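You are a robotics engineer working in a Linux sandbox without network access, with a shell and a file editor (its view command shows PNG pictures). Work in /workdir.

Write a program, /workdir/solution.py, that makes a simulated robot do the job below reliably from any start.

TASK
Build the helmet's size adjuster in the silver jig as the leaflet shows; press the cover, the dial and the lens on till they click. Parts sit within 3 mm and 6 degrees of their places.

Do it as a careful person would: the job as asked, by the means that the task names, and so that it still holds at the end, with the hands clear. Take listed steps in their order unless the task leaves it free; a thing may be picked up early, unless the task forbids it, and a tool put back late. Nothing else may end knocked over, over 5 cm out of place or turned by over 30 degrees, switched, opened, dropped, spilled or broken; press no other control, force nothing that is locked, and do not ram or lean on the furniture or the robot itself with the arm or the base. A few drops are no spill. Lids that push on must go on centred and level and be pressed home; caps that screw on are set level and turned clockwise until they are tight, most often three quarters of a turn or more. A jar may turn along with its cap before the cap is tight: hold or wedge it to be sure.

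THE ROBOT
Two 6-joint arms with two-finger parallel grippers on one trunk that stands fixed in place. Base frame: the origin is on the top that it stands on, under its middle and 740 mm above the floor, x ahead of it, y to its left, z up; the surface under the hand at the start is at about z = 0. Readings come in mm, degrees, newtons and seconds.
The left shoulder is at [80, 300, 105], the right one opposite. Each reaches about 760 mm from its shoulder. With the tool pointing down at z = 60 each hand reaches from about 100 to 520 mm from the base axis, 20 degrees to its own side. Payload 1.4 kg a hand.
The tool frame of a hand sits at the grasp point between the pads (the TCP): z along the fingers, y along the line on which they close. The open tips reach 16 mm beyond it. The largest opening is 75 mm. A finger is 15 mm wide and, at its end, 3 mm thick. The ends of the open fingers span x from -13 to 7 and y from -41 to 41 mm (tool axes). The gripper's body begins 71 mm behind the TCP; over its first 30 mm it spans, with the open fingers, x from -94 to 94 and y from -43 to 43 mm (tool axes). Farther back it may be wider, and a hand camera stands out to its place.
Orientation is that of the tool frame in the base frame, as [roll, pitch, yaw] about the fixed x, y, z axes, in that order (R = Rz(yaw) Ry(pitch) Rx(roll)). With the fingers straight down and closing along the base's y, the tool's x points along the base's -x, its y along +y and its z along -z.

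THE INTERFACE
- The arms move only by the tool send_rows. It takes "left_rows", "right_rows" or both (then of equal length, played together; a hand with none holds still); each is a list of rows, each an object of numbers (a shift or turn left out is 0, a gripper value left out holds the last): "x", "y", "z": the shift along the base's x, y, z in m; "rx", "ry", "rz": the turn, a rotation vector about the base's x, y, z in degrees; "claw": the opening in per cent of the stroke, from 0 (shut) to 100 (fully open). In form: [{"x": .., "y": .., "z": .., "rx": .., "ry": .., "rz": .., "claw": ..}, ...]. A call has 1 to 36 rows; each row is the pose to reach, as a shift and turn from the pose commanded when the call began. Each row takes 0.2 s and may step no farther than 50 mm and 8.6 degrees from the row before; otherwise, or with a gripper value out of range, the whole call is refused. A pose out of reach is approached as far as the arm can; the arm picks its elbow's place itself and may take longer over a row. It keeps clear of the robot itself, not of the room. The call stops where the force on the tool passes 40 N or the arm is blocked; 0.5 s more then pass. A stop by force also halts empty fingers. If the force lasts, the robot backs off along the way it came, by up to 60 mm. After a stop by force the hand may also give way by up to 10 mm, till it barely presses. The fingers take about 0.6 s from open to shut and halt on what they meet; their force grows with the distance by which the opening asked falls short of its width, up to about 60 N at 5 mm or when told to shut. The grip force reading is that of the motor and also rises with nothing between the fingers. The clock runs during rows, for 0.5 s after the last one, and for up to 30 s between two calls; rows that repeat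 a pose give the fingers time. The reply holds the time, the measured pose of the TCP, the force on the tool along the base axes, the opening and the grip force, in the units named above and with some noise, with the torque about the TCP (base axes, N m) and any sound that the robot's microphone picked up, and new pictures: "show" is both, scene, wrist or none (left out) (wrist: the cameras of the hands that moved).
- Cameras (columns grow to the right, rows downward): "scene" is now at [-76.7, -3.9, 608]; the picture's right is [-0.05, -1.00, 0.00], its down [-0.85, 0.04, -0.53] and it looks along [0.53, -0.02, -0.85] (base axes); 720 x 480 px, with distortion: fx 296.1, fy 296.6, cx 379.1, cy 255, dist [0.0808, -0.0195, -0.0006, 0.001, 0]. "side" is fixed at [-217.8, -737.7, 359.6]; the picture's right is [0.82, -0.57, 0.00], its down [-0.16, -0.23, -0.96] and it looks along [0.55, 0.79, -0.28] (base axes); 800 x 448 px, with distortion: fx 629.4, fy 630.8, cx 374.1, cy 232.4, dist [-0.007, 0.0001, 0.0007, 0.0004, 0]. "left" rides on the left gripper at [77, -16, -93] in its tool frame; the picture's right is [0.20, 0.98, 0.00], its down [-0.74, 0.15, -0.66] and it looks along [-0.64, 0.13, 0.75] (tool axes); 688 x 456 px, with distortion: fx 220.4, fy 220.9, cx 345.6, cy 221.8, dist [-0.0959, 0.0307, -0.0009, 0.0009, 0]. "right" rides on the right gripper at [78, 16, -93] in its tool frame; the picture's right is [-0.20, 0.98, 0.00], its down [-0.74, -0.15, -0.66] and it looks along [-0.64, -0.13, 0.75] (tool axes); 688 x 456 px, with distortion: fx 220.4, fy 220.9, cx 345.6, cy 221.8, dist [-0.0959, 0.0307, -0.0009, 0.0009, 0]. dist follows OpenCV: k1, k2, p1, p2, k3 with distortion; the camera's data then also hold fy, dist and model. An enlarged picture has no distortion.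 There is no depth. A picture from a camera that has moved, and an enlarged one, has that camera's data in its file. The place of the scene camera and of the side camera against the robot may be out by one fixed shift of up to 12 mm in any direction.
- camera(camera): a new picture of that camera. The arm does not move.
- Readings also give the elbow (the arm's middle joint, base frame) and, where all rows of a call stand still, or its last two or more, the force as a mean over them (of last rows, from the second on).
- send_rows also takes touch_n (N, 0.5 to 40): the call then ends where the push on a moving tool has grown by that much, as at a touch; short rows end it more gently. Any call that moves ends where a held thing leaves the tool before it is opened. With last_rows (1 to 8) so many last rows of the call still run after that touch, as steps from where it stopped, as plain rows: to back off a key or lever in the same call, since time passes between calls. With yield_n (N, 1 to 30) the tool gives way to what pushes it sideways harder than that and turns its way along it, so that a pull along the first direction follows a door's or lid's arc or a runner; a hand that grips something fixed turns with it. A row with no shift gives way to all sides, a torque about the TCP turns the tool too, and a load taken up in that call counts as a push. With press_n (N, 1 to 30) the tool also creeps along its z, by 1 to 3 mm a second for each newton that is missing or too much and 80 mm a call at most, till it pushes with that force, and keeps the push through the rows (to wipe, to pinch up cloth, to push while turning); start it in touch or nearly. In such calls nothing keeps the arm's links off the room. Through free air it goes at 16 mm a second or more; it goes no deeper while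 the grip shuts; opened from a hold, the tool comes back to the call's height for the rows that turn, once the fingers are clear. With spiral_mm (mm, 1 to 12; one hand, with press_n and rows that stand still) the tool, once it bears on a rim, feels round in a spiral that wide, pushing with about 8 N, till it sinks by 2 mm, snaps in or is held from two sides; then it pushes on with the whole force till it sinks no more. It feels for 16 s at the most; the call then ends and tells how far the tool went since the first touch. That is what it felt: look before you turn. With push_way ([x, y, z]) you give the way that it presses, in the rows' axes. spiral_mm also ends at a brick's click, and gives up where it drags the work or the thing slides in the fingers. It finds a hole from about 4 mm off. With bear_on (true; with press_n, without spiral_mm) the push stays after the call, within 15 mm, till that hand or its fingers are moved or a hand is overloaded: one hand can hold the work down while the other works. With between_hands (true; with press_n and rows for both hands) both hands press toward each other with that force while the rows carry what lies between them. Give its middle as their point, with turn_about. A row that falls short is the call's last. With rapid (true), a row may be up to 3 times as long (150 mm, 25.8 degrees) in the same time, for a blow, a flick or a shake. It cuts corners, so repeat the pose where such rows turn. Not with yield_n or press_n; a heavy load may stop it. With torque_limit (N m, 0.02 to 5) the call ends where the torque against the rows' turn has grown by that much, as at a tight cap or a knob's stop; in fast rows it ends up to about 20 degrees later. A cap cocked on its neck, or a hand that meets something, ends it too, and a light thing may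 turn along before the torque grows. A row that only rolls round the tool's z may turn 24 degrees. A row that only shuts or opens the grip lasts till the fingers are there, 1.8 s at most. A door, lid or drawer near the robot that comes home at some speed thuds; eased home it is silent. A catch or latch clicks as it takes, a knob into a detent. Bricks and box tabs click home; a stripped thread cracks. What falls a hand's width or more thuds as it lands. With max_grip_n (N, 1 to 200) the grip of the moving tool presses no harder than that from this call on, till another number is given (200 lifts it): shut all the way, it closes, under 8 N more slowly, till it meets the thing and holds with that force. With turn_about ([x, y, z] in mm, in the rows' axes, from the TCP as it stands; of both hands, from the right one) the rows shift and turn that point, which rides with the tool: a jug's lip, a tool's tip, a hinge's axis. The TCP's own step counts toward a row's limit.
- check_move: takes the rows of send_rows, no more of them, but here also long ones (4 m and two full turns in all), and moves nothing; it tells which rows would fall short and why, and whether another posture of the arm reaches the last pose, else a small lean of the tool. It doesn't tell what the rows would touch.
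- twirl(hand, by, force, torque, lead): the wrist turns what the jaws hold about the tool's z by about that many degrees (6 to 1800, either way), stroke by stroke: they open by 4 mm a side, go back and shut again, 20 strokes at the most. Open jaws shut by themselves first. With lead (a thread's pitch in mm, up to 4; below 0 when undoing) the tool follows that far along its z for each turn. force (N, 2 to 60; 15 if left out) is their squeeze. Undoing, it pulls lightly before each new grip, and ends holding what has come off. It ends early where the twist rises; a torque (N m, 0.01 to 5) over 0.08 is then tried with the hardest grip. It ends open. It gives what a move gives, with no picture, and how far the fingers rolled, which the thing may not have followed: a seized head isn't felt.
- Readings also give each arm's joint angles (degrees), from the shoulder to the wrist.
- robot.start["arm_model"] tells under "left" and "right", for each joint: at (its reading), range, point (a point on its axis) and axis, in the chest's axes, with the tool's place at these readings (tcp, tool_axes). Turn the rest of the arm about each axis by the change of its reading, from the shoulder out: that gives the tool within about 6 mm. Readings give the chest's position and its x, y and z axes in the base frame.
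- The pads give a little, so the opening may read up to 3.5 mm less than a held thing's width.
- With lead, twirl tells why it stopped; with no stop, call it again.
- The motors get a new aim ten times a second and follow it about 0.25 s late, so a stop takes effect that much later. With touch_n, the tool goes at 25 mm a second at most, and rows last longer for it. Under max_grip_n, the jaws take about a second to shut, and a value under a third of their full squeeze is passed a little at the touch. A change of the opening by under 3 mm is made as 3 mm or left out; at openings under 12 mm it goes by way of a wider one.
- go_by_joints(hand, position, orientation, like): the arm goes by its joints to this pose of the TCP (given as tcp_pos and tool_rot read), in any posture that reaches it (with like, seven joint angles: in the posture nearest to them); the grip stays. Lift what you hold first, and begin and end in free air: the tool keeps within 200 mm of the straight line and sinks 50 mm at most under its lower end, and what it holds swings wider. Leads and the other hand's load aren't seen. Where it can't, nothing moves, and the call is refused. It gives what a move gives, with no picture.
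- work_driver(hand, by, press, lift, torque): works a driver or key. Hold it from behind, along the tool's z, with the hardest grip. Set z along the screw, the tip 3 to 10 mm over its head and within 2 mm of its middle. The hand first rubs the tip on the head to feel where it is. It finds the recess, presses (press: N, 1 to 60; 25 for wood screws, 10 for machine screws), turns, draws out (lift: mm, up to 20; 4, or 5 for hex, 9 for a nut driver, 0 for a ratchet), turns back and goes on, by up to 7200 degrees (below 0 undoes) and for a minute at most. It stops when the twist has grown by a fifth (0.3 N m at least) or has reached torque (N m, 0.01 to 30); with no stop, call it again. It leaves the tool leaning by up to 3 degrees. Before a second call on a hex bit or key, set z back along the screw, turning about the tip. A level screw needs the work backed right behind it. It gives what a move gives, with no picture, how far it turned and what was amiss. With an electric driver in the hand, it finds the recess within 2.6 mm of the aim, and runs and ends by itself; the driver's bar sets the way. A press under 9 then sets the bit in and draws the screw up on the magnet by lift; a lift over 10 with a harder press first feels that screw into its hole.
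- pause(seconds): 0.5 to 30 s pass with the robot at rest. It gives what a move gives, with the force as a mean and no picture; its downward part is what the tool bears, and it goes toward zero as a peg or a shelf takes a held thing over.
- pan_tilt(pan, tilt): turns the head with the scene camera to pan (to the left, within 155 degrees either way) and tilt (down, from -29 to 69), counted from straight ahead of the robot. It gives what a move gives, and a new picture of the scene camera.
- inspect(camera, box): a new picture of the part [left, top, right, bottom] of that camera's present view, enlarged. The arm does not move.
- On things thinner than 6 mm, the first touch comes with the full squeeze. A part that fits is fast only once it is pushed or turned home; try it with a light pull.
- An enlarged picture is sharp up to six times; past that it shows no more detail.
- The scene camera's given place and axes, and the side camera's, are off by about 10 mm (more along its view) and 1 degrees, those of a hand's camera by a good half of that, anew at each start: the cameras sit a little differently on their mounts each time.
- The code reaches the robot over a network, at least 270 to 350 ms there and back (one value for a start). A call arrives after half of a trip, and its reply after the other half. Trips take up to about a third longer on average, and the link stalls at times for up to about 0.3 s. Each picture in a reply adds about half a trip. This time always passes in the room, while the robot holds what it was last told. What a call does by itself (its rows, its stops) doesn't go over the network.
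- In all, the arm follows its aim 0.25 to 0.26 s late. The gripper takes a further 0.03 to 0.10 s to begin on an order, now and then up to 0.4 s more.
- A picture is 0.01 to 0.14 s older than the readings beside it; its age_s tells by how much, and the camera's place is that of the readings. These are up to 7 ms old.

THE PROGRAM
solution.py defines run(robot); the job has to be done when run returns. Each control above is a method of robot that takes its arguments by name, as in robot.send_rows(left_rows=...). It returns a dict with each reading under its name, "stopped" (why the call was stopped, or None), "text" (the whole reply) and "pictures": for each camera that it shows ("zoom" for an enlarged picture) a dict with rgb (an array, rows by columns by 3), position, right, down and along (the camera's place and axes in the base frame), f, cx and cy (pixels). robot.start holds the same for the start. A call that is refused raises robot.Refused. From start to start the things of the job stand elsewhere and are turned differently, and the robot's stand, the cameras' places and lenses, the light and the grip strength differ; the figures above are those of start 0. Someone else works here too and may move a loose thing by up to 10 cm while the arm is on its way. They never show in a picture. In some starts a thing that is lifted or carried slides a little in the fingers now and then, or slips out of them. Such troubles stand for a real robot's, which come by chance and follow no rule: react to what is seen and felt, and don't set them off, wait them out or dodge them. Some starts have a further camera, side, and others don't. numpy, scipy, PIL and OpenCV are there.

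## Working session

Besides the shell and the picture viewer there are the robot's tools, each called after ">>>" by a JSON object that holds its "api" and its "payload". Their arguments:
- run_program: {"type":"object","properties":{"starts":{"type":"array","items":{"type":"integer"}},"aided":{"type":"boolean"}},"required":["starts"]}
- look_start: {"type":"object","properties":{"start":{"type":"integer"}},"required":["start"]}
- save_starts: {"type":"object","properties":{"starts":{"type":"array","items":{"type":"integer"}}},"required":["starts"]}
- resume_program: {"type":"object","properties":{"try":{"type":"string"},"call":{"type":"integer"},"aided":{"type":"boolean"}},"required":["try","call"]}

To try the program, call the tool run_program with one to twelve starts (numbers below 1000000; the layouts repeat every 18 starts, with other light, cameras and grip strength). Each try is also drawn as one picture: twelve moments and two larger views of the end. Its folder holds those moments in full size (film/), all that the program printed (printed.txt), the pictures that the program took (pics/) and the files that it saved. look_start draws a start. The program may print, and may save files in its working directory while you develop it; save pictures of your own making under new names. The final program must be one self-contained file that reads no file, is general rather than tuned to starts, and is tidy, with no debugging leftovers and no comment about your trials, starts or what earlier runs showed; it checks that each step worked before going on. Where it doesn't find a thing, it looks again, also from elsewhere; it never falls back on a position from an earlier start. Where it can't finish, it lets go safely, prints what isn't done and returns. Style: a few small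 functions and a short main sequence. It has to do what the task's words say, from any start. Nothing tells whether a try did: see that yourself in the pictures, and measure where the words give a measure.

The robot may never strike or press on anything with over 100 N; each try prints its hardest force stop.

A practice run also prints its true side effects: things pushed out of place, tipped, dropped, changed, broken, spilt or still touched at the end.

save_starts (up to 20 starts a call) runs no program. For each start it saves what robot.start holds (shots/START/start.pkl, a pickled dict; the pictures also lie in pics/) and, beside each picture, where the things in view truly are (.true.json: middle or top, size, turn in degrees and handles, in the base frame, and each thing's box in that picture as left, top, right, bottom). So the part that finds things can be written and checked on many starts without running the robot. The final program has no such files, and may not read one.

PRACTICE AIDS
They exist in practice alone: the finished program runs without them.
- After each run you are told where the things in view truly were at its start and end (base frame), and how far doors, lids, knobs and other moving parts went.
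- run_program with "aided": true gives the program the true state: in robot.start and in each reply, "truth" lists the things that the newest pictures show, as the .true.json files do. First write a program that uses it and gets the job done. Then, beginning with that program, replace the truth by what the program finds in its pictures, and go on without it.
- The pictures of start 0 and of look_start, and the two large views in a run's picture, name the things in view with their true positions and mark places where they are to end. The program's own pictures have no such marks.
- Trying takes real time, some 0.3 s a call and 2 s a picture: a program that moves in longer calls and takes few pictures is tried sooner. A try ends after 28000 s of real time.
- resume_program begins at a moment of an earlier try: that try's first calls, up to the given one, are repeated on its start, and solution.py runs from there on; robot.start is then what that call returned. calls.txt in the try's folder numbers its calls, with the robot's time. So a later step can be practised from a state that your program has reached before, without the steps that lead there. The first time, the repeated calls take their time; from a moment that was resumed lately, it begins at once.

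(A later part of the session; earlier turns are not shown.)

>>> {"api": "run_program", "payload": {"starts": [1009,1010,1012,1013,1014,1016,1017,1018,1020,1021,1022,1023]}}

```text
start 1009: the program ran to its end; ended at 585 s after 332 calls; force stops 0; side effects: none; picture: runs/032_start1009/film.png
truly, at the start (base frame, mm): adjuster housing middle [462.0, 68.0, 13.0], turned -89.0 degrees; toothed band middle [268.0, 406.0, 7.0], turned 136.0 degrees; toothed band middle [215.0, 250.0, 7.0], turned 146.0 degrees; pinion middle [276.0, -56.0, 12.0], turned 160.0 degrees; ratchet ring middle [402.0, -233.0, 10.0], turned -91.0 degrees; brass spacer middle [405.0, -330.0, 17.0], turned -90.0 degrees; lamp board middle [142.0, -152.0, 5.0], turned -148.0 degrees; adjuster cover middle [585.0, 257.0, 5.0], turned 144.0 degrees; ribbed dial middle [460.0, -166.0, 10.0], turned -58.0 degrees; lamp lens middle [475.0, -234.0, 6.0], turned -58.0 degrees; leaflet middle [625.0, -61.0, 133.0], turned -86.0 degrees
truly, at the end (base frame, mm): adjuster housing middle [340.0, 10.0, 25.0], turned -90.0 degrees; toothed band middle [340.0, -40.0, 25.0], turned 90.0 degrees; toothed band middle [341.0, 61.0, 22.0], turned -90.0 degrees; pinion middle [340.0, 11.0, 27.0], turned -179.0 degrees; ratchet ring middle [402.0, -233.0, 10.0], turned -91.0 degrees; brass spacer middle [405.0, -330.0, 17.0], turned -90.0 degrees; lamp board middle [142.0, -152.0, 5.0], turned -148.0 degrees; adjuster cover middle [585.0, 257.0, 5.0], turned 144.0 degrees; ribbed dial middle [460.0, -166.0, 10.0], turned -58.0 degrees; lamp lens middle [475.0, -234.0, 6.0], turned -58.0 degrees
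Done up to the pinion.

start 1010: the program ran to its end; ended at 653 s after 372 calls; force stops 0; side effects: none; picture: runs/032_start1010/film.png
truly, at the start (base frame, mm): adjuster housing middle [451.0, 122.0, 13.0], turned 73.0 degrees; toothed band middle [416.0, 341.0, 11.0], turned -164.0 degrees; toothed band middle [162.0, 407.0, 7.0], turned -138.0 degrees; pinion middle [420.0, -70.0, 12.0], turned -129.0 degrees; ratchet ring middle [407.0, -180.0, 10.0], turned -94.0 degrees; brass spacer middle [405.0, -280.0, 17.0], turned -90.0 degrees; lamp board middle [225.0, -91.0, 5.0], turned 4.0 degrees; adjuster cover middle [157.0, 479.0, 5.0], turned -92.0 degrees; ribbed dial middle [212.0, 98.0, 10.0], turned -41.0 degrees; lamp lens middle [272.0, -126.0, 6.0], turned -172.0 degrees; leaflet middle [634.0, 78.0, 133.0], turned -88.0 degrees
truly, at the end (base frame, mm): adjuster housing middle [340.0, 60.0, 25.0], turned 90.0 degrees; toothed band middle [341.0, 110.0, 22.0], turned -90.0 degrees; toothed band middle [340.0, 9.0, 25.0], turned 90.0 degrees; pinion middle [341.0, 61.0, 27.0], turned -109.0 degrees; ratchet ring middle [407.0, -180.0, 10.0], turned -94.0 degrees; brass spacer middle [405.0, -280.0, 17.0], turned -90.0 degrees; lamp board middle [224.0, -91.0, 5.0], turned 4.0 degrees; adjuster cover middle [284.0, 297.0, 5.0], turned -179.0 degrees; ribbed dial middle [212.0, 98.0, 10.0], turned -41.0 degrees; lamp lens middle [272.0, -126.0, 6.0], turned -172.0 degrees
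Done up to the pinion.

start 1012: the program ran to its end; ended at 4078 s after 2030 calls; force stops 0; side effects: none; picture: runs/032_start1012/film.png
truly, at the start (base frame, mm): adjuster housing middle [35.0, 147.0, 13.0], turned 32.0 degrees; toothed band middle [231.0, 352.0, 15.0], turned 164.0 degrees; toothed band middle [401.0, 317.0, 10.0], turned 1.0 degrees; pinion middle [190.0, 60.0, 12.0], turned -9.0 degrees; ratchet ring middle [305.0, -270.0, 18.0], turned -90.0 degrees; brass spacer middle [305.0, -330.0, 17.0], turned -90.0 degrees; lamp board middle [237.0, -194.0, 5.0], turned 112.0 degrees; adjuster cover middle [159.0, 224.0, 5.0], turned 172.0 degrees; ribbed dial middle [107.0, 60.0, 10.0], turned 20.0 degrees; lamp lens middle [377.0, -351.0, 6.0], turned 170.0 degrees; leaflet middle [547.0, -65.0, 133.0], turned -95.0 degrees
truly, at the end (base frame, mm): adjuster housing middle [240.0, 10.0, 25.0], turned 90.0 degrees; toothed band middle [239.0, 61.0, 22.0], turned -90.0 degrees; toothed band middle [240.0, -40.0, 25.0], turned 90.0 degrees; pinion middle [241.0, 44.0, 24.0], turned -62.0 degrees; ratchet ring middle [305.0, -270.0, 18.0], turned -90.0 degrees; brass spacer middle [305.0, -330.0, 17.0], turned -90.0 degrees; lamp board middle [237.0, -194.0, 5.0], turned 112.0 degrees; adjuster cover middle [159.0, 224.0, 5.0], turned 172.0 degrees; ribbed dial middle [107.0, 60.0, 10.0], turned 20.0 degrees; lamp lens middle [377.0, -351.0, 6.0], turned 170.0 degrees
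Trying again, as the housing won't go in.
Trying again, as the pinion isn't where it seemed to be.
Trying again, as the housing won't go in.
Trying again, as the pinion isn't to be seen.
Trying again, as the pinion isn't to be seen.
Trying again, as the pinion isn't to be seen.
Trying again, as the pinion isn't to be seen.
Trying again, as the pinion isn't to be seen.
Trying again, as the pinion isn't to be seen.
Trying again, as the pinion isn't to be seen.
Trying again, as the pinion isn't to be seen.
Trying again, as the pinion isn't to be seen.
Trying again, as the pinion isn't to be seen.
Trying again, as the pinion isn't to be seen.
Trying again, as the pinion isn't to be seen.
Trying again, as the pinion isn't to be seen.
Trying again, as the pinion isn't to be seen.
Stopped the pinion could not be fitted

start 1013: the program ran to its end; ended at 644 s after 350 calls; force stops 0; side effects: none; picture: runs/032_start1013/film.png
truly, at the start (base frame, mm): adjuster housing middle [186.0, 381.0, 13.0], turned 109.0 degrees; toothed band middle [466.0, 376.0, 19.0], turned 75.0 degrees; toothed band middle [245.0, 82.0, 7.0], turned 105.0 degrees; pinion middle [411.0, 50.0, 12.0], turned -120.0 degrees; ratchet ring middle [409.0, -202.0, 14.0], turned -94.0 degrees; brass spacer middle [405.0, -280.0, 17.0], turned -90.0 degrees; lamp board middle [418.0, -64.0, 5.0], turned -134.0 degrees; adjuster cover middle [291.0, 430.0, 5.0], turned -146.0 degrees; ribbed dial middle [253.0, -275.0, 10.0], turned 62.0 degrees; lamp lens middle [223.0, -203.0, 6.0], turned 83.0 degrees; leaflet middle [618.0, 0.0, 133.0], turned -101.0 degrees
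truly, at the end (base frame, mm): adjuster housing middle [340.0, 60.0, 25.0], turned -90.0 degrees; toothed band middle [340.0, 10.0, 25.0], turned 90.0 degrees; toothed band middle [341.0, 110.0, 22.0], turned -90.0 degrees; pinion middle [341.0, 61.0, 27.0], turned -100.0 degrees; ratchet ring middle [409.0, -202.0, 14.0], turned -94.0 degrees; brass spacer middle [405.0, -280.0, 17.0], turned -90.0 degrees; lamp board middle [418.0, -64.0, 5.0], turned -134.0 degrees; adjuster cover middle [293.0, 430.0, 5.0], turned -145.0 degrees; ribbed dial middle [253.0, -275.0, 10.0], turned 62.0 degrees; lamp lens middle [223.0, -203.0, 6.0], turned 83.0 degrees
Trying again, as the right band isn't where it seemed to be.
Done up to the pinion.

start 1014: the program ran to its end; ended at 624 s after 362 calls; force stops 0; side effects: none; picture: runs/032_start1014/film.png
truly, at the start (base frame, mm): adjuster housing middle [86.0, 452.0, 13.0], turned 34.0 degrees; toothed band middle [163.0, 163.0, 14.0], turned 69.0 degrees; toothed band middle [400.0, 453.0, 17.0], turned -34.0 degrees; pinion middle [417.0, 113.0, 12.0], turned -112.0 degrees; ratchet ring middle [354.0, -129.0, 10.0], turned -88.0 degrees; brass spacer middle [355.0, -230.0, 17.0], turned -90.0 degrees; lamp board middle [207.0, 28.0, 5.0], turned -59.0 degrees; adjuster cover middle [167.0, 223.0, 5.0], turned 77.0 degrees; ribbed dial middle [166.0, -132.0, 10.0], turned -66.0 degrees; lamp lens middle [209.0, -54.0, 6.0], turned 141.0 degrees; leaflet middle [602.0, 160.0, 133.0], turned -90.0 degrees
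truly, at the end (base frame, mm): adjuster housing middle [290.0, 110.0, 25.0], turned -90.0 degrees; toothed band middle [289.0, 60.0, 25.0], turned 90.0 degrees; toothed band middle [290.0, 160.0, 22.0], turned -91.0 degrees; pinion middle [289.0, 110.0, 27.0], turned -146.0 degrees; ratchet ring middle [354.0, -129.0, 10.0], turned -88.0 degrees; brass spacer middle [355.0, -230.0, 17.0], turned -90.0 degrees; lamp board middle [207.0, 28.0, 5.0], turned -59.0 degrees; adjuster cover middle [167.0, 223.0, 5.0], turned 77.0 degrees; ribbed dial middle [166.0, -132.0, 10.0], turned -66.0 degrees; lamp lens middle [209.0, -54.0, 6.0], turned 141.0 degrees
Trying again, as the fingers don't get round the pinion.
Done up to the pinion.

start 1016: the program ran to its end; ended at 506 s after 292 calls; force stops 0; side effects: none; picture: runs/032_start1016/film.png
truly, at the start (base frame, mm): adjuster housing middle [200.0, -45.0, 13.0], turned 2.0 degrees; toothed band middle [327.0, 342.0, 14.0], turned 137.0 degrees; toothed band middle [499.0, 242.0, 14.0], turned -33.0 degrees; pinion middle [222.0, -211.0, 12.0], turned -67.0 degrees; ratchet ring middle [404.0, -285.0, 10.0], turned -81.0 degrees; brass spacer middle [405.0, -380.0, 17.0], turned -90.0 degrees; lamp board middle [460.0, -188.0, 5.0], turned 105.0 degrees; adjuster cover middle [164.0, 130.0, 5.0], turned 12.0 degrees; ribbed dial middle [286.0, -317.0, 10.0], turned -10.0 degrees; lamp lens middle [296.0, -244.0, 6.0], turned -7.0 degrees; leaflet middle [653.0, -51.0, 133.0], turned -96.0 degrees
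truly, at the end (base frame, mm): adjuster housing middle [340.0, -40.0, 25.0], turned 90.0 degrees; toothed band middle [341.0, 11.0, 22.0], turned -90.0 degrees; toothed band middle [341.0, -90.0, 25.0], turned 90.0 degrees; pinion middle [341.0, -40.0, 27.0], turned 45.0 degrees; ratchet ring middle [404.0, -285.0, 10.0], turned -81.0 degrees; brass spacer middle [405.0, -380.0, 17.0], turned -90.0 degrees; lamp board middle [460.0, -188.0, 5.0], turned 105.0 degrees; adjuster cover middle [164.0, 130.0, 5.0], turned 12.0 degrees; ribbed dial middle [286.0, -317.0, 10.0], turned -10.0 degrees; lamp lens middle [296.0, -244.0, 6.0], turned -7.0 degrees
Done up to the pinion.

start 1017: the program ran to its end; ended at 741 s after 383 calls; force stops 0; side effects: none; picture: runs/032_start1017/film.png
truly, at the start (base frame, mm): adjuster housing middle [140.0, 180.0, 13.0], turned 61.0 degrees; toothed band middle [372.0, 40.0, 21.0], turned -173.0 degrees; toothed band middle [517.0, 247.0, 14.0], turned -30.0 degrees; pinion middle [240.0, -73.0, 12.0], turned -52.0 degrees; ratchet ring middle [405.0, -320.0, 18.0], turned -90.0 degrees; brass spacer middle [405.0, -380.0, 17.0], turned -90.0 degrees; lamp board middle [265.0, -26.0, 5.0], turned 92.0 degrees; adjuster cover middle [170.0, -32.0, 5.0], turned -62.0 degrees; ribbed dial middle [163.0, -125.0, 10.0], turned 76.0 degrees; lamp lens middle [335.0, -213.0, 6.0], turned -35.0 degrees; leaflet middle [600.0, -77.0, 133.0], turned -98.0 degrees
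truly, at the end (base frame, mm): adjuster housing middle [340.0, -40.0, 25.0], turned 90.0 degrees; toothed band middle [340.0, 9.0, 22.0], turned -91.0 degrees; toothed band middle [340.0, -90.0, 25.0], turned 91.0 degrees; pinion middle [340.0, -39.0, 27.0], turned -83.0 degrees; ratchet ring middle [405.0, -320.0, 18.0], turned -90.0 degrees; brass spacer middle [405.0, -380.0, 17.0], turned -90.0 degrees; lamp board middle [265.0, -26.0, 5.0], turned 92.0 degrees; adjuster cover middle [170.0, -32.0, 5.0], turned -61.0 degrees; ribbed dial middle [163.0, -125.0, 10.0], turned 76.0 degrees; lamp lens middle [335.0, -213.0, 6.0], turned -35.0 degrees
Trying again, as the housing isn't where it seemed to be.
Trying again, as the fingers don't get round the pinion.
Done up to the pinion.

start 1018: the program ran to its end; ended at 480 s after 268 calls; force stops 0; side effects: none; picture: runs/032_start1018/film.png
truly, at the start (base frame, mm): adjuster housing middle [347.0, 62.0, 13.0], turned 116.0 degrees; toothed band middle [182.0, 35.0, 16.0], turned 67.0 degrees; toothed band middle [366.0, 266.0, 19.0], turned -79.0 degrees; pinion middle [375.0, -398.0, 12.0], turned 6.0 degrees; ratchet ring middle [305.0, -270.0, 18.0], turned -90.0 degrees; brass spacer middle [305.0, -330.0, 17.0], turned -90.0 degrees; lamp board middle [426.0, -401.0, 5.0], turned 167.0 degrees; adjuster cover middle [123.0, 53.0, 5.0], turned -6.0 degrees; ribbed dial middle [60.0, -111.0, 10.0], turned 57.0 degrees; lamp lens middle [209.0, -205.0, 6.0], turned -13.0 degrees; leaflet middle [494.0, -124.0, 133.0], turned -91.0 degrees
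truly, at the end (base frame, mm): adjuster housing middle [240.0, 10.0, 25.0], turned 90.0 degrees; toothed band middle [240.0, -40.0, 25.0], turned 90.0 degrees; toothed band middle [240.0, 60.0, 22.0], turned -90.0 degrees; pinion middle [240.0, 11.0, 27.0], turned 44.0 degrees; ratchet ring middle [305.0, -270.0, 18.0], turned -90.0 degrees; brass spacer middle [305.0, -330.0, 17.0], turned -90.0 degrees; lamp board middle [426.0, -401.0, 5.0], turned 167.0 degrees; adjuster cover middle [123.0, 53.0, 5.0], turned -6.0 degrees; ribbed dial middle [60.0, -111.0, 10.0], turned 57.0 degrees; lamp lens middle [209.0, -205.0, 6.0], turned -13.0 degrees
Done up to the pinion.

start 1020: the program ran to its end; ended at 468 s after 251 calls; force stops 0; side effects: none; picture: runs/032_start1020/film.png
truly, at the start (base frame, mm): adjuster housing middle [450.0, 62.0, 13.0], turned -133.0 degrees; toothed band middle [286.0, 303.0, 7.0], turned -147.0 degrees; toothed band middle [233.0, -34.0, 7.0], turned 124.0 degrees; pinion middle [231.0, -240.0, 12.0], turned -160.0 degrees; ratchet ring middle [405.0, -270.0, 18.0], turned -94.0 degrees; brass spacer middle [405.0, -330.0, 17.0], turned -90.0 degrees; lamp board middle [356.0, -365.0, 5.0], turned 52.0 degrees; adjuster cover middle [590.0, 258.0, 5.0], turned 55.0 degrees; ribbed dial middle [302.0, -328.0, 10.0], turned 69.0 degrees; lamp lens middle [478.0, -321.0, 6.0], turned -25.0 degrees; leaflet middle [631.0, -107.0, 133.0], turned -85.0 degrees
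truly, at the end (base frame, mm): adjuster housing middle [340.0, 10.0, 25.0], turned -90.0 degrees; toothed band middle [341.0, 61.0, 22.0], turned -90.0 degrees; toothed band middle [340.0, -41.0, 25.0], turned 89.0 degrees; pinion middle [341.0, 11.0, 27.0], turned 102.0 degrees; ratchet ring middle [405.0, -270.0, 18.0], turned -94.0 degrees; brass spacer middle [405.0, -330.0, 17.0], turned -90.0 degrees; lamp board middle [356.0, -365.0, 5.0], turned 52.0 degrees; adjuster cover middle [590.0, 258.0, 5.0], turned 55.0 degrees; ribbed dial middle [302.0, -328.0, 10.0], turned 69.0 degrees; lamp lens middle [478.0, -321.0, 6.0], turned -25.0 degrees
Done up to the pinion.

start 1021: the program ran to its end; ended at 548 s after 324 calls; force stops 0; side effects: none; picture: runs/032_start1021/film.png
truly, at the start (base frame, mm): adjuster housing middle [221.0, 117.0, 13.0], turned 112.0 degrees; toothed band middle [169.0, 234.0, 7.0], turned -178.0 degrees; toothed band middle [367.0, 290.0, 7.0], turned -14.0 degrees; pinion middle [134.0, -98.0, 12.0], turned -39.0 degrees; ratchet ring middle [305.0, -370.0, 18.0], turned -90.0 degrees; brass spacer middle [305.0, -430.0, 17.0], turned -90.0 degrees; lamp board middle [394.0, -139.0, 5.0], turned -100.0 degrees; adjuster cover middle [125.0, 60.0, 5.0], turned -31.0 degrees; ribbed dial middle [173.0, -489.0, 10.0], turned -168.0 degrees; lamp lens middle [235.0, -289.0, 6.0], turned -11.0 degrees; leaflet middle [541.0, -82.0, 133.0], turned -87.0 degrees
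truly, at the end (base frame, mm): adjuster housing middle [240.0, -90.0, 25.0], turned 90.0 degrees; toothed band middle [240.0, -40.0, 22.0], turned -90.0 degrees; toothed band middle [241.0, -141.0, 25.0], turned 90.0 degrees; pinion middle [240.0, -91.0, 27.0], turned -76.0 degrees; ratchet ring middle [305.0, -370.0, 18.0], turned -90.0 degrees; brass spacer middle [305.0, -430.0, 17.0], turned -90.0 degrees; lamp board middle [394.0, -139.0, 5.0], turned -100.0 degrees; adjuster cover middle [125.0, 60.0, 5.0], turned -31.0 degrees; ribbed dial middle [173.0, -489.0, 10.0], turned -168.0 degrees; lamp lens middle [235.0, -289.0, 6.0], turned -11.0 degrees
Done up to the pinion.

start 1022: the program ran to its end; ended at 493 s after 294 calls; force stops 0; side effects: none; picture: runs/032_start1022/film.png
truly, at the start (base frame, mm): adjuster housing middle [156.0, 72.0, 13.0], turned -168.0 degrees; toothed band middle [433.0, -182.0, 14.0], turned 136.0 degrees; toothed band middle [383.0, 224.0, 14.0], turned -21.0 degrees; pinion middle [429.0, -87.0, 12.0], turned -123.0 degrees; ratchet ring middle [405.0, -420.0, 18.0], turned -90.0 degrees; brass spacer middle [405.0, -480.0, 17.0], turned -90.0 degrees; lamp board middle [192.0, -423.0, 5.0], turned -18.0 degrees; adjuster cover middle [484.0, -10.0, 5.0], turned -138.0 degrees; ribbed dial middle [235.0, -128.0, 10.0], turned 51.0 degrees; lamp lens middle [467.0, -425.0, 6.0], turned -164.0 degrees; leaflet middle [647.0, -102.0, 133.0], turned -90.0 degrees
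truly, at the end (base frame, mm): adjuster housing middle [340.0, -140.0, 25.0], turned -90.0 degrees; toothed band middle [341.0, -90.0, 22.0], turned -90.0 degrees; toothed band middle [340.0, -190.0, 25.0], turned 90.0 degrees; pinion middle [341.0, -139.0, 27.0], turned -175.0 degrees; ratchet ring middle [405.0, -420.0, 18.0], turned -90.0 degrees; brass spacer middle [405.0, -480.0, 17.0], turned -90.0 degrees; lamp board middle [192.0, -423.0, 5.0], turned -18.0 degrees; adjuster cover middle [484.0, -10.0, 5.0], turned -138.0 degrees; ribbed dial middle [235.0, -128.0, 10.0], turned 51.0 degrees; lamp lens middle [467.0, -425.0, 6.0], turned -164.0 degrees
Done up to the pinion.

start 1023: the program ran to its end; ended at 593 s after 320 calls; force stops 0; side effects: none; picture: runs/032_start1023/film.png
truly, at the start (base frame, mm): adjuster housing middle [246.0, 216.0, 13.0], turned 62.0 degrees; toothed band middle [250.0, -25.0, 14.0], turned 127.0 degrees; toothed band middle [396.0, 18.0, 15.0], turned 79.0 degrees; pinion middle [452.0, -237.0, 12.0], turned -100.0 degrees; ratchet ring middle [405.0, -270.0, 18.0], turned -90.0 degrees; brass spacer middle [405.0, -330.0, 17.0], turned -90.0 degrees; lamp board middle [459.0, -165.0, 5.0], turned -154.0 degrees; adjuster cover middle [217.0, 123.0, 5.0], turned 16.0 degrees; ribbed dial middle [277.0, -332.0, 10.0], turned 62.0 degrees; lamp lens middle [440.0, 1.0, 6.0], turned 161.0 degrees; leaflet middle [641.0, 103.0, 133.0], turned -98.0 degrees
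truly, at the end (base frame, mm): adjuster housing middle [340.0, 10.0, 25.0], turned -90.0 degrees; toothed band middle [340.0, 61.0, 22.0], turned -90.0 degrees; toothed band middle [340.0, -40.0, 25.0], turned 90.0 degrees; pinion middle [339.0, 11.0, 27.0], turned -122.0 degrees; ratchet ring middle [405.0, -270.0, 18.0], turned -90.0 degrees; brass spacer middle [405.0, -330.0, 17.0], turned -90.0 degrees; lamp board middle [467.0, -166.0, 5.0], turned -150.0 degrees; adjuster cover middle [218.0, 123.0, 5.0], turned 16.0 degrees; ribbed dial middle [277.0, -332.0, 10.0], turned 62.0 degrees; lamp lens middle [440.0, 1.0, 6.0], turned 161.0 degrees
Done up to the pinion.
```

```bash
cd /workdir && ls && wc -l src/*.py
```

```text
an1.py
avg.py
build.py
c1.py
c2.py
c3.py
c4.py
c5.py
c6.py
c7.py
c8.py
crop.py
devv.py
e1.py
e2.py
ed.py
exp1.py
exp2.py
exp3.py
exp4.py
exp5.py
exp6.py
expcover.txt
gb.py
jig2.pkl
jig3.pkl
jigposes.pkl
lg.sh
mkpano.py
mont.py
ov.py
p1.py
p2.py
p3.py
panos
par.sh
pics
q.py
rect.py
reg0.py
runs
shots
show.py
shp0.py
solution.py
src
src_014
src_017
src_022
src_024
src_025
src_030
src_031
src_drag
start0
stats.py
t1.py
t2.py
t20.py
t21.py
t22.py
t23.py
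t24.py
t25.py
t26.py
t27.py
t28.py
t29.py
t3.py
t30.py
t31.py
t32.py
t33.py
t34.py
t35.py
t36.py
t37.py
t38.py
t39.py
t4.py
t40.py
t41.py
t42.py
t43.py
t44.py
t45.py
t46.py
t47.py
t48.py
t5.py
t6.py
t7.py
v
worlds
  106 src/a_geom.py
  256 src/b_vision.py
  193 src/c_shapes.py
  248 src/d_arm.py
   45 src/dev0.py
  118 src/devlog.py
  207 src/e_find.py
  184 src/f_plan.py
  510 src/g_job.py
   51 src/kin0.py
 1918 total
```

```bash
cd /workdir && cat src/a_geom.py src/b_vision.py
```

```text
import contextlib
import functools
import itertools
import math
import operator
from dataclasses import dataclass, field, replace

import cv2
import numpy as np
from scipy.spatial import ConvexHull
from scipy.spatial.transform import Rotation

FIRST, SECOND, COST = operator.itemgetter(0), operator.itemgetter(1), operator.attrgetter("cost")
LYING = 95  # the tilt of the pinion when it lies on its side


# ---------------------------------------------------------------- poses (4 x 4, mm and degrees)

def rot(axis, degrees):
    axis = np.eye(3)["xyz".index(axis)] if isinstance(axis, str) else np.asarray(axis, float)
    return cv2.Rodrigues(axis * math.radians(degrees))[0]


def rotvec(R):
    return Rotation.from_matrix(R).as_rotvec(degrees=True)


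def pose(R=None, p=(0, 0, 0)):
    T = np.eye(4)
    if R is not None:
        T[:3, :3] = R
    T[:3, 3] = p
    return T


def inv(T):
    return pose(T[:3, :3].T, -T[:3, :3].T @ T[:3, 3])


def apply(T, points):
    return np.asarray(points, float) @ T[:3, :3].T + T[:3, 3]


def moved(T, step):
    """T shifted by step[:3] and turned about its own origin by step[3:], both along the outer axes."""
    step = np.r_[step, 0, 0, 0][:6]
    return pose(rot(step[3:], 1) @ T[:3, :3], T[:3, 3] + step[:3])


def gap(A, B):
    """The step that moves A to B."""
    return np.r_[B[:3, 3] - A[:3, 3], rotvec(B[:3, :3] @ A[:3, :3].T)]


def norm(v):
    return float(np.linalg.norm(v))


def unit(v):
    return v / np.maximum(np.linalg.norm(v, axis=-1, keepdims=True), 1e-9)


def yaw_of(T):
    return math.degrees(math.atan2(T[1, 0], T[0, 0]))


def tilt_of(T):
    return math.degrees(math.acos(np.clip(T[2, 2], -1, 1)))


def upright(p, yaw=0.0):
    return pose(rot("z", yaw), p)


def toppled(T):
    return tilt_of(T) > 70


def lying(T):
    """A toppled pose, tipped about the part's middle to the slope at which it lies on its gear and its top rim."""
    R = rot(unit(np.cross((0, 0, 1), T[:3, 2])), LYING - tilt_of(T)) @ T[:3, :3]
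    return pose(R, apply(T, (0, 0, 12)) - 12 * R[:, 2])


def at_rest(T):
    """How a part comes to lie on the bench that is let go at T."""
    return lying(raised(T, 7.5 - T[2, 3])) if toppled(T) else upright((*T[:2, 3], 0), yaw_of(T))


def raised(T, height):
    return moved(T, (0, 0, height))


def backed(T, distance):
    """A tool pose drawn back along its fingers."""
    return moved(T, -distance * T[:3, 2])


def spaced(limit, step):
    """Values from -limit to limit, at most step apart."""
    return np.linspace(-limit, limit, 2 * math.ceil(limit / step) + 1)


def around(points, margin):
    """The points, each moved by margin both ways along each axis."""
    return (np.reshape(points, (-1, 1, 3)) + margin * np.r_[np.eye(3), -np.eye(3)]).reshape(-1, 3)


# ---------------------------------------------------------------- shapes and their fit to pictures

MAP_BORDER = 100
LEVEL = (np.eye(3),)


class Shape:
    """The sharp edges of a thing, and the convex solids that it is made of."""

    def __init__(self, spacing=1.0):
        self.spacing = spacing
        self.points, self.tangents = np.zeros((0, 3)), np.zeros((0, 3))
        self.limbs, self.solids = [], []

    def add(self, points, tangents):
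        self.points = np.vstack([self.points, points])
        self.tangents = np.vstack([self.tangents, np.broadcast_to(tangents, points.shape)])

    def line(self, *corners):
        for a, b in zip(np.array(corners[:-1], float), np.array(corners[1:], float)):
            n = max(1, int(norm(b - a) / self.spacing + 0.37))
            self.add(a + np.outer((np.arange(n) + 1) / (n + 1), b - a), unit(b - a))

    def loop(self, corners):
        self.line(*corners, corners[0])

    def circle(self, r, z, x=0.0, y=0.0):
        a = np.linspace(0, 2 * np.pi, 8 * int(r / self.spacing + 1.37), endpoint=False)
        self.add(np.c_[x + r * np.cos(a), y + r * np.sin(a), z + 0 * a], np.c_[-np.sin(a), np.cos(a), 0 * a])

    def teeth(self, count, root, tip, levels):
        a, r = np.linspace(0, 2 * np.pi, 2 * count, endpoint=False), np.tile([root, tip], count)
        for z in levels:
            self.loop(list(np.c_[r * np.cos(a), r * np.sin(a), z + 0 * a]))

    def solid(self, corners):
        corners = np.array(corners, float)
        faces = np.unique(ConvexHull(corners).equations.round(5), axis=0)
        self.solids.append((faces[:, :3], -faces[:, 3], corners))

    def stack(self, *loops, edges=True):
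        """A convex solid through level outlines, given from the bottom up."""
        self.solid(np.vstack(loops))
        if edges:
            for corners in loops:
                self.loop(corners)
            for column in zip(*loops):
                self.line(*column)

    def drum(self, r, bottom, top, x=0.0, y=0.0, limb=True):
        """An upright cylinder; its outline depends on the viewpoint."""
        a = np.linspace(0, 2 * np.pi, 20, endpoint=False)
        self.solid(np.vstack([np.c_[x + r * np.cos(a), y + r * np.sin(a), z + 0 * a] for z in (bottom, top)]))
        if limb:
            self.limbs.append((x, y, r, bottom, top))

    def beam(self, a, b, r):
        ball = r * unit(np.array(list(itertools.product((-1.0, 0, 1), repeat=3))))
        self.solid(np.r_[a + ball, b + ball])

    def pin(self, r, bottom, top, x=0.0, chamfer=1.25):
        self.drum(r, bottom, top - chamfer, x)
        self.circle(r, top - chamfer, x)
        self.circle(r - chamfer, top, x)

    def bored_top(self, r, bore, z, chamfer):
        """The edges of a ring-shaped top face with both rims chamfered."""
        for radius, level in (r, z - chamfer), (r - chamfer, z), (bore + chamfer, z), (bore, z - chamfer):
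            self.circle(radius, level)

    def outline(self, eye):
        """Points and tangents of all edges, for an eye given in the shape's own frame."""
        points, tangents = [self.points], [self.tangents]
        for x, y, r, bottom, top in self.limbs:
            spread = math.acos(min(1.0, r / math.hypot(eye[0] - x, eye[1] - y)))
            z = np.linspace(bottom, top, int((top - bottom) / self.spacing + 2.37))[1:-1]
            for a in math.atan2(eye[1] - y, eye[0] - x) + np.array([-spread, spread]):
                points.append(np.c_[x + r * math.cos(a) + 0 * z, y + r * math.sin(a) + 0 * z, z])
                tangents.append(np.tile([0.0, 0.0, 1.0], (len(z), 1)))
        return np.vstack(points), np.vstack(tangents)

    def hides(self, points, eye, grow):
        hidden = np.zeros(len(points), bool)
        for normals, offsets, _ in self.solids:
            along = (eye - points) @ normals.T
            t = (offsets + grow - points @ normals.T) / np.where(np.abs(along) < 1e-9, 1e-9, along)
            enter = np.where(along < -1e-9, t, 0).max(axis=1)
            hidden |= np.maximum(enter, 0) < np.where(along > -1e-9, t, 1).min(axis=1)
        return hidden

    def distance(self, points):
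        """About how far points lie outside the shape (below 0 inside)."""
        return np.min([(points @ normals.T - offsets).max(axis=-1) for normals, offsets, _ in self.solids], axis=0)

    def corners(self):
        return np.vstack([corners for _, _, corners in self.solids])

    def skin(self, step):
        """The corners, and every so many edge points."""
        return np.r_[self.corners(), self.points[::step]]


def rect(x0, x1, y0, y1, z, inset=0.0):
    (x0, x1), (y0, y1) = sorted((x0, x1)), sorted((y0, y1))
    return [(x0 + inset, y0 + inset, z), (x1 - inset, y0 + inset, z),
            (x1 - inset, y1 - inset, z), (x0 + inset, y1 - inset, z)]


class View:
    """An undistorted picture, its camera's pose, and the (shape, pose, margin) of what may hide things in it."""

    def __init__(self, picture, T, screens=()):
        self.rgb, self.T, self.screens = picture["rgb"], T, list(screens)
        self.f, self.centre = picture["f"], np.array([picture["cx"], picture["cy"]])
        mix = np.array([[1 / 3, 1, 0.5], [1 / 3, -1, 0.5], [1 / 3, 0, -1]], np.float32)
        self.image = cv2.GaussianBlur(13 * np.float32(self.rgb) ** 0.6 @ mix, (0, 0), 0.8)
        self.size = np.array(self.rgb.shape[1::-1])
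        self.grain = float(np.median(np.linalg.norm(self.image[::4, 2::4] - self.image[::4, :-2:4], axis=2))) / 2

    def project(self, points):
        c = apply(inv(self.T), points)
        return c[:, :2] / np.maximum(c[:, 2:], 1.0) * self.f + self.centre, c

    def rays(self, pixels):
        flat = (np.atleast_2d(pixels) - self.centre) / self.f
        return unit(np.c_[flat, np.ones(len(flat))] @ self.T[:3, :3].T)

    def on_level(self, pixels, z):
        rays = self.rays(pixels)
        return self.T[:3, 3] + rays * np.abs((z - self.T[2, 3]) / (rays[:, 2:] + 1e-9))

    def contains(self, pixels, border=3):
        return ((pixels >= border) & (pixels < self.size - border)).all(axis=1)

    def visible(self, shape, T, most=10000):
        """The edge points and tangents of a shape that show in the picture, in the shape's frame."""
        eye = self.T[:3, 3]
        points, tangents = shape.outline(apply(inv(T), eye))
        keep = np.flatnonzero(self.contains(self.project(apply(T, points))[0]))
        keep = keep[::len(keep) // most + 1]
        for other, place, grow in [(shape, T, -0.08)] + self.screens:
            to_other = inv(place)
            keep = keep[~other.hides(apply(to_other @ T, points[keep]), apply(to_other, eye), grow)]
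        return points[keep], tangents[keep]

    def edge_frames(self, points, tangents):
        """Pixels and unit normals of edge points, and the pixels that each moves across its edge per mm."""
        pixels, c = self.project(points)
        along = unit(self.project(points + 0.1 * tangents)[0] - pixels)
        normals = np.c_[-along[:, 1], along[:, 0]]
        slope = np.c_[normals, -(normals * c[:, :2]).sum(axis=1) / c[:, 2]] * self.f / c[:, 2:]
        return pixels, normals, slope @ self.T[:3, :3].T

    def edges_across(self, pixels, normals, reach):
        """Offsets and strengths (0 to 1) of the picture's edges along each normal."""
        steps = np.arange(-reach - 2, reach + 3, dtype=np.float32)
        along = np.c_[normals[:, 1], -normals[:, 0]]
        profile = 0
        for side in (-1.5, 0, 1.5):
            at = ((pixels + side * along)[:, None] + steps[:, None] * normals[:, None]).astype(np.float32)
            profile = profile + cv2.remap(self.image, at[..., 0], at[..., 1], cv2.INTER_LINEAR,
                                          borderMode=cv2.BORDER_REPLICATE) / 3
        slope = np.linalg.norm(profile[:, 2:] - profile[:, :-2], axis=2) / 2
        before, g, after = slope[:, :-2], slope[:, 1:-1], slope[:, 2:]
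        offsets = steps[2:-2] + np.clip(0.5 * (before - after) / np.minimum(before + after - 2 * g, -1e-6), -0.5, 0.5)
        strength = g ** 2 / (g ** 2 + (0.6 + 2 * self.grain) ** 2)
        rival = cv2.dilate(g, np.ones((1, 11), np.uint8))
        return offsets, strength * np.sqrt(g / (rival + 1e-6)) * ((g >= before) & (g > after))

    def match(self, points, tangents, spread):
        """For each edge point: how far the picture's edge lies from it, how sure that is, and its slope."""
        pixels, normals, slope = self.edge_frames(points, tangents)
        offsets, strength = self.edges_across(pixels, normals, int(2.5 * spread + 2))
        likely = strength * np.exp(-0.5 * (offsets / spread) ** 2)
        total = likely.sum(axis=1)
        return (likely * offsets).sum(axis=1) / (total + 1e-9), total / (total + 0.3), slope, likely.max(axis=1)

    def slide(self, shape, T, reach, rise=0.0):
        """T shifted across the view, by up to about reach mm and rise mm in height, to where most of its edges show;
        and the evidence for it."""
        points, tangents = self.visible(shape, T, 500)
        if len(points) < 10:
            return T, 0.0
        pixels, normals, _ = self.edge_frames(apply(T, points), tangents @ T[:3, :3].T)
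        middle = apply(T, points.mean(axis=0))
        pixel, c = self.project(middle[None])
        r = min(int(reach * self.f / c[0, 2] / 2) + 1, MAP_BORDER)
        kinds = np.round(np.arctan2(normals[:, 1], normals[:, 0]) / np.pi * len(self.maps)).astype(int) % len(self.maps)
        distinct = np.unique((pixels // 4) @ (1e2, 1e6) + kinds, return_index=True)[1]
        sums = np.zeros((2, 2 * r + 1, 2 * r + 1), np.float32)
        lengthwise = np.abs(tangents[distinct, 0]) > 0.7
        for group, k, (u, v) in zip(lengthwise, kinds[distinct], (pixels[distinct] / 2).astype(int) + MAP_BORDER - r):
            sums[int(group)] += self.maps[k, v:v + 2 * r + 1, u:u + 2 * r + 1]
        sums -= 0.08 * np.bincount(lengthwise, minlength=2)[:, None, None]
        votes = 2 * np.sqrt(sums.clip(0.1).prod(axis=0))
        v, u = np.unravel_index(votes.argmax(), votes.shape)
        step = 2 * np.array([u - r, v - r])
        level = middle[2] + np.clip(self.T[2, :2] @ step * c[0, 2] / self.f, -rise, rise)
        shift = self.on_level(pixel + step, level)[0] - middle
        return moved(T, shift), votes.max() * c[0, 2] / self.f

    def maps(self):
        maps = edge_maps(cv2.resize(self.image, None, fx=0.5, fy=0.5, interpolation=cv2.INTER_AREA), 1 + 2 * self.grain)
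        return np.pad(maps, ((0, 0), (MAP_BORDER, MAP_BORDER), (MAP_BORDER, MAP_BORDER)))


def edge_maps(image, faint, kinds=12):
    """For each direction, how clearly an edge with that normal passes near each pixel (about 0 to 1)."""
    gx, gy = cv2.Sobel(image, -1, 1, 0, scale=1 / 8), cv2.Sobel(image, -1, 0, 1, scale=1 / 8)
    xx, yy, xy = (gx * gx).sum(axis=2), (gy * gy).sum(axis=2), (gx * gy).sum(axis=2)
    power, angle = xx + yy, 0.5 * np.arctan2(2 * xy, xx - yy)
    strength = power / (power + faint ** 2 + 0.7 * cv2.blur(power, (7, 7)))
    maps = [cv2.dilate(strength * np.cos(angle - k * np.pi / kinds) ** 12, np.ones((2, 2), np.uint8))
            for k in range(kinds)]
    return np.array([m - 0.6 * cv2.blur(m, (15, 15)) for m in (cv2.GaussianBlur(m, (0, 0), 0.7) for m in maps)])


def fit(shape, views, T, doubt, spreads=(6, 4, 3, 2, 1.5, 1, 1), prior=None):
    """Fit a pose to the edges in the views. doubt: how far (mm, degrees) it may be from the prior, along and about
    its own axes. Returns the pose and the share of the visible edges that the pictures confirm."""
    prior = T if prior is None else prior
    axes = np.kron(np.eye(2), prior[:3, :3])
    stiffness = axes @ np.diag(1 / np.square(doubt, dtype=float)) @ axes.T
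    share = 0.0
    for k, spread in enumerate(spreads):
        if k % 3 == 0:
            seen = [(view,) + view.visible(shape, T) for view in views]
            seen = [item for item in seen if len(item[1]) > 5]
            if not seen:
                return T, 0.0
        for _ in range(3):
            H, b, support = stiffness.copy(), stiffness @ gap(T, prior), []
            for view, points, tangents in seen:
                arms = points @ T[:3, :3].T
                offsets, weights, slope, best = view.match(arms + T[:3, 3], tangents @ T[:3, :3].T, spread)
                J = np.c_[slope, np.radians(np.cross(arms, slope))]
                weights = weights * min(1.0, 200 / len(points)) / spread ** 2
                H += J.T @ (J * weights[:, None])
                b += J.T @ (weights * offsets)
                support.append(best)
            T = moved(T, np.linalg.solve(H, b))
            share = float(np.concatenate(support).mean())
    return T, share


def locate(shape, view, T, reach, doubt, turn=0.0, leans=LEVEL):
    """Like fit, but for a thing that may lie up to reach mm and turn degrees away from T, and lean in other ways."""
    sight, middle = T[:3, 3] - view.T[:3, 3], shape.points.mean(axis=0)
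    turns = [lean @ rot("z", a) for lean in leans for a in spaced(turn, min(3, 200 / np.abs(shape.points).max()))]
    starts = [view.slide(shape, moved(T @ pose(R, middle - R @ middle), unit(sight) * depth), reach, 3 * doubt[2])
              for depth in spaced(3 * doubt[2], norm(sight) / 120 + 3) for R in turns]
    starts.sort(key=SECOND, reverse=True)
    return max((fit(shape, [view], view.slide(shape, S, 2)[0], doubt) for S, _ in starts[:4]), key=SECOND)
```

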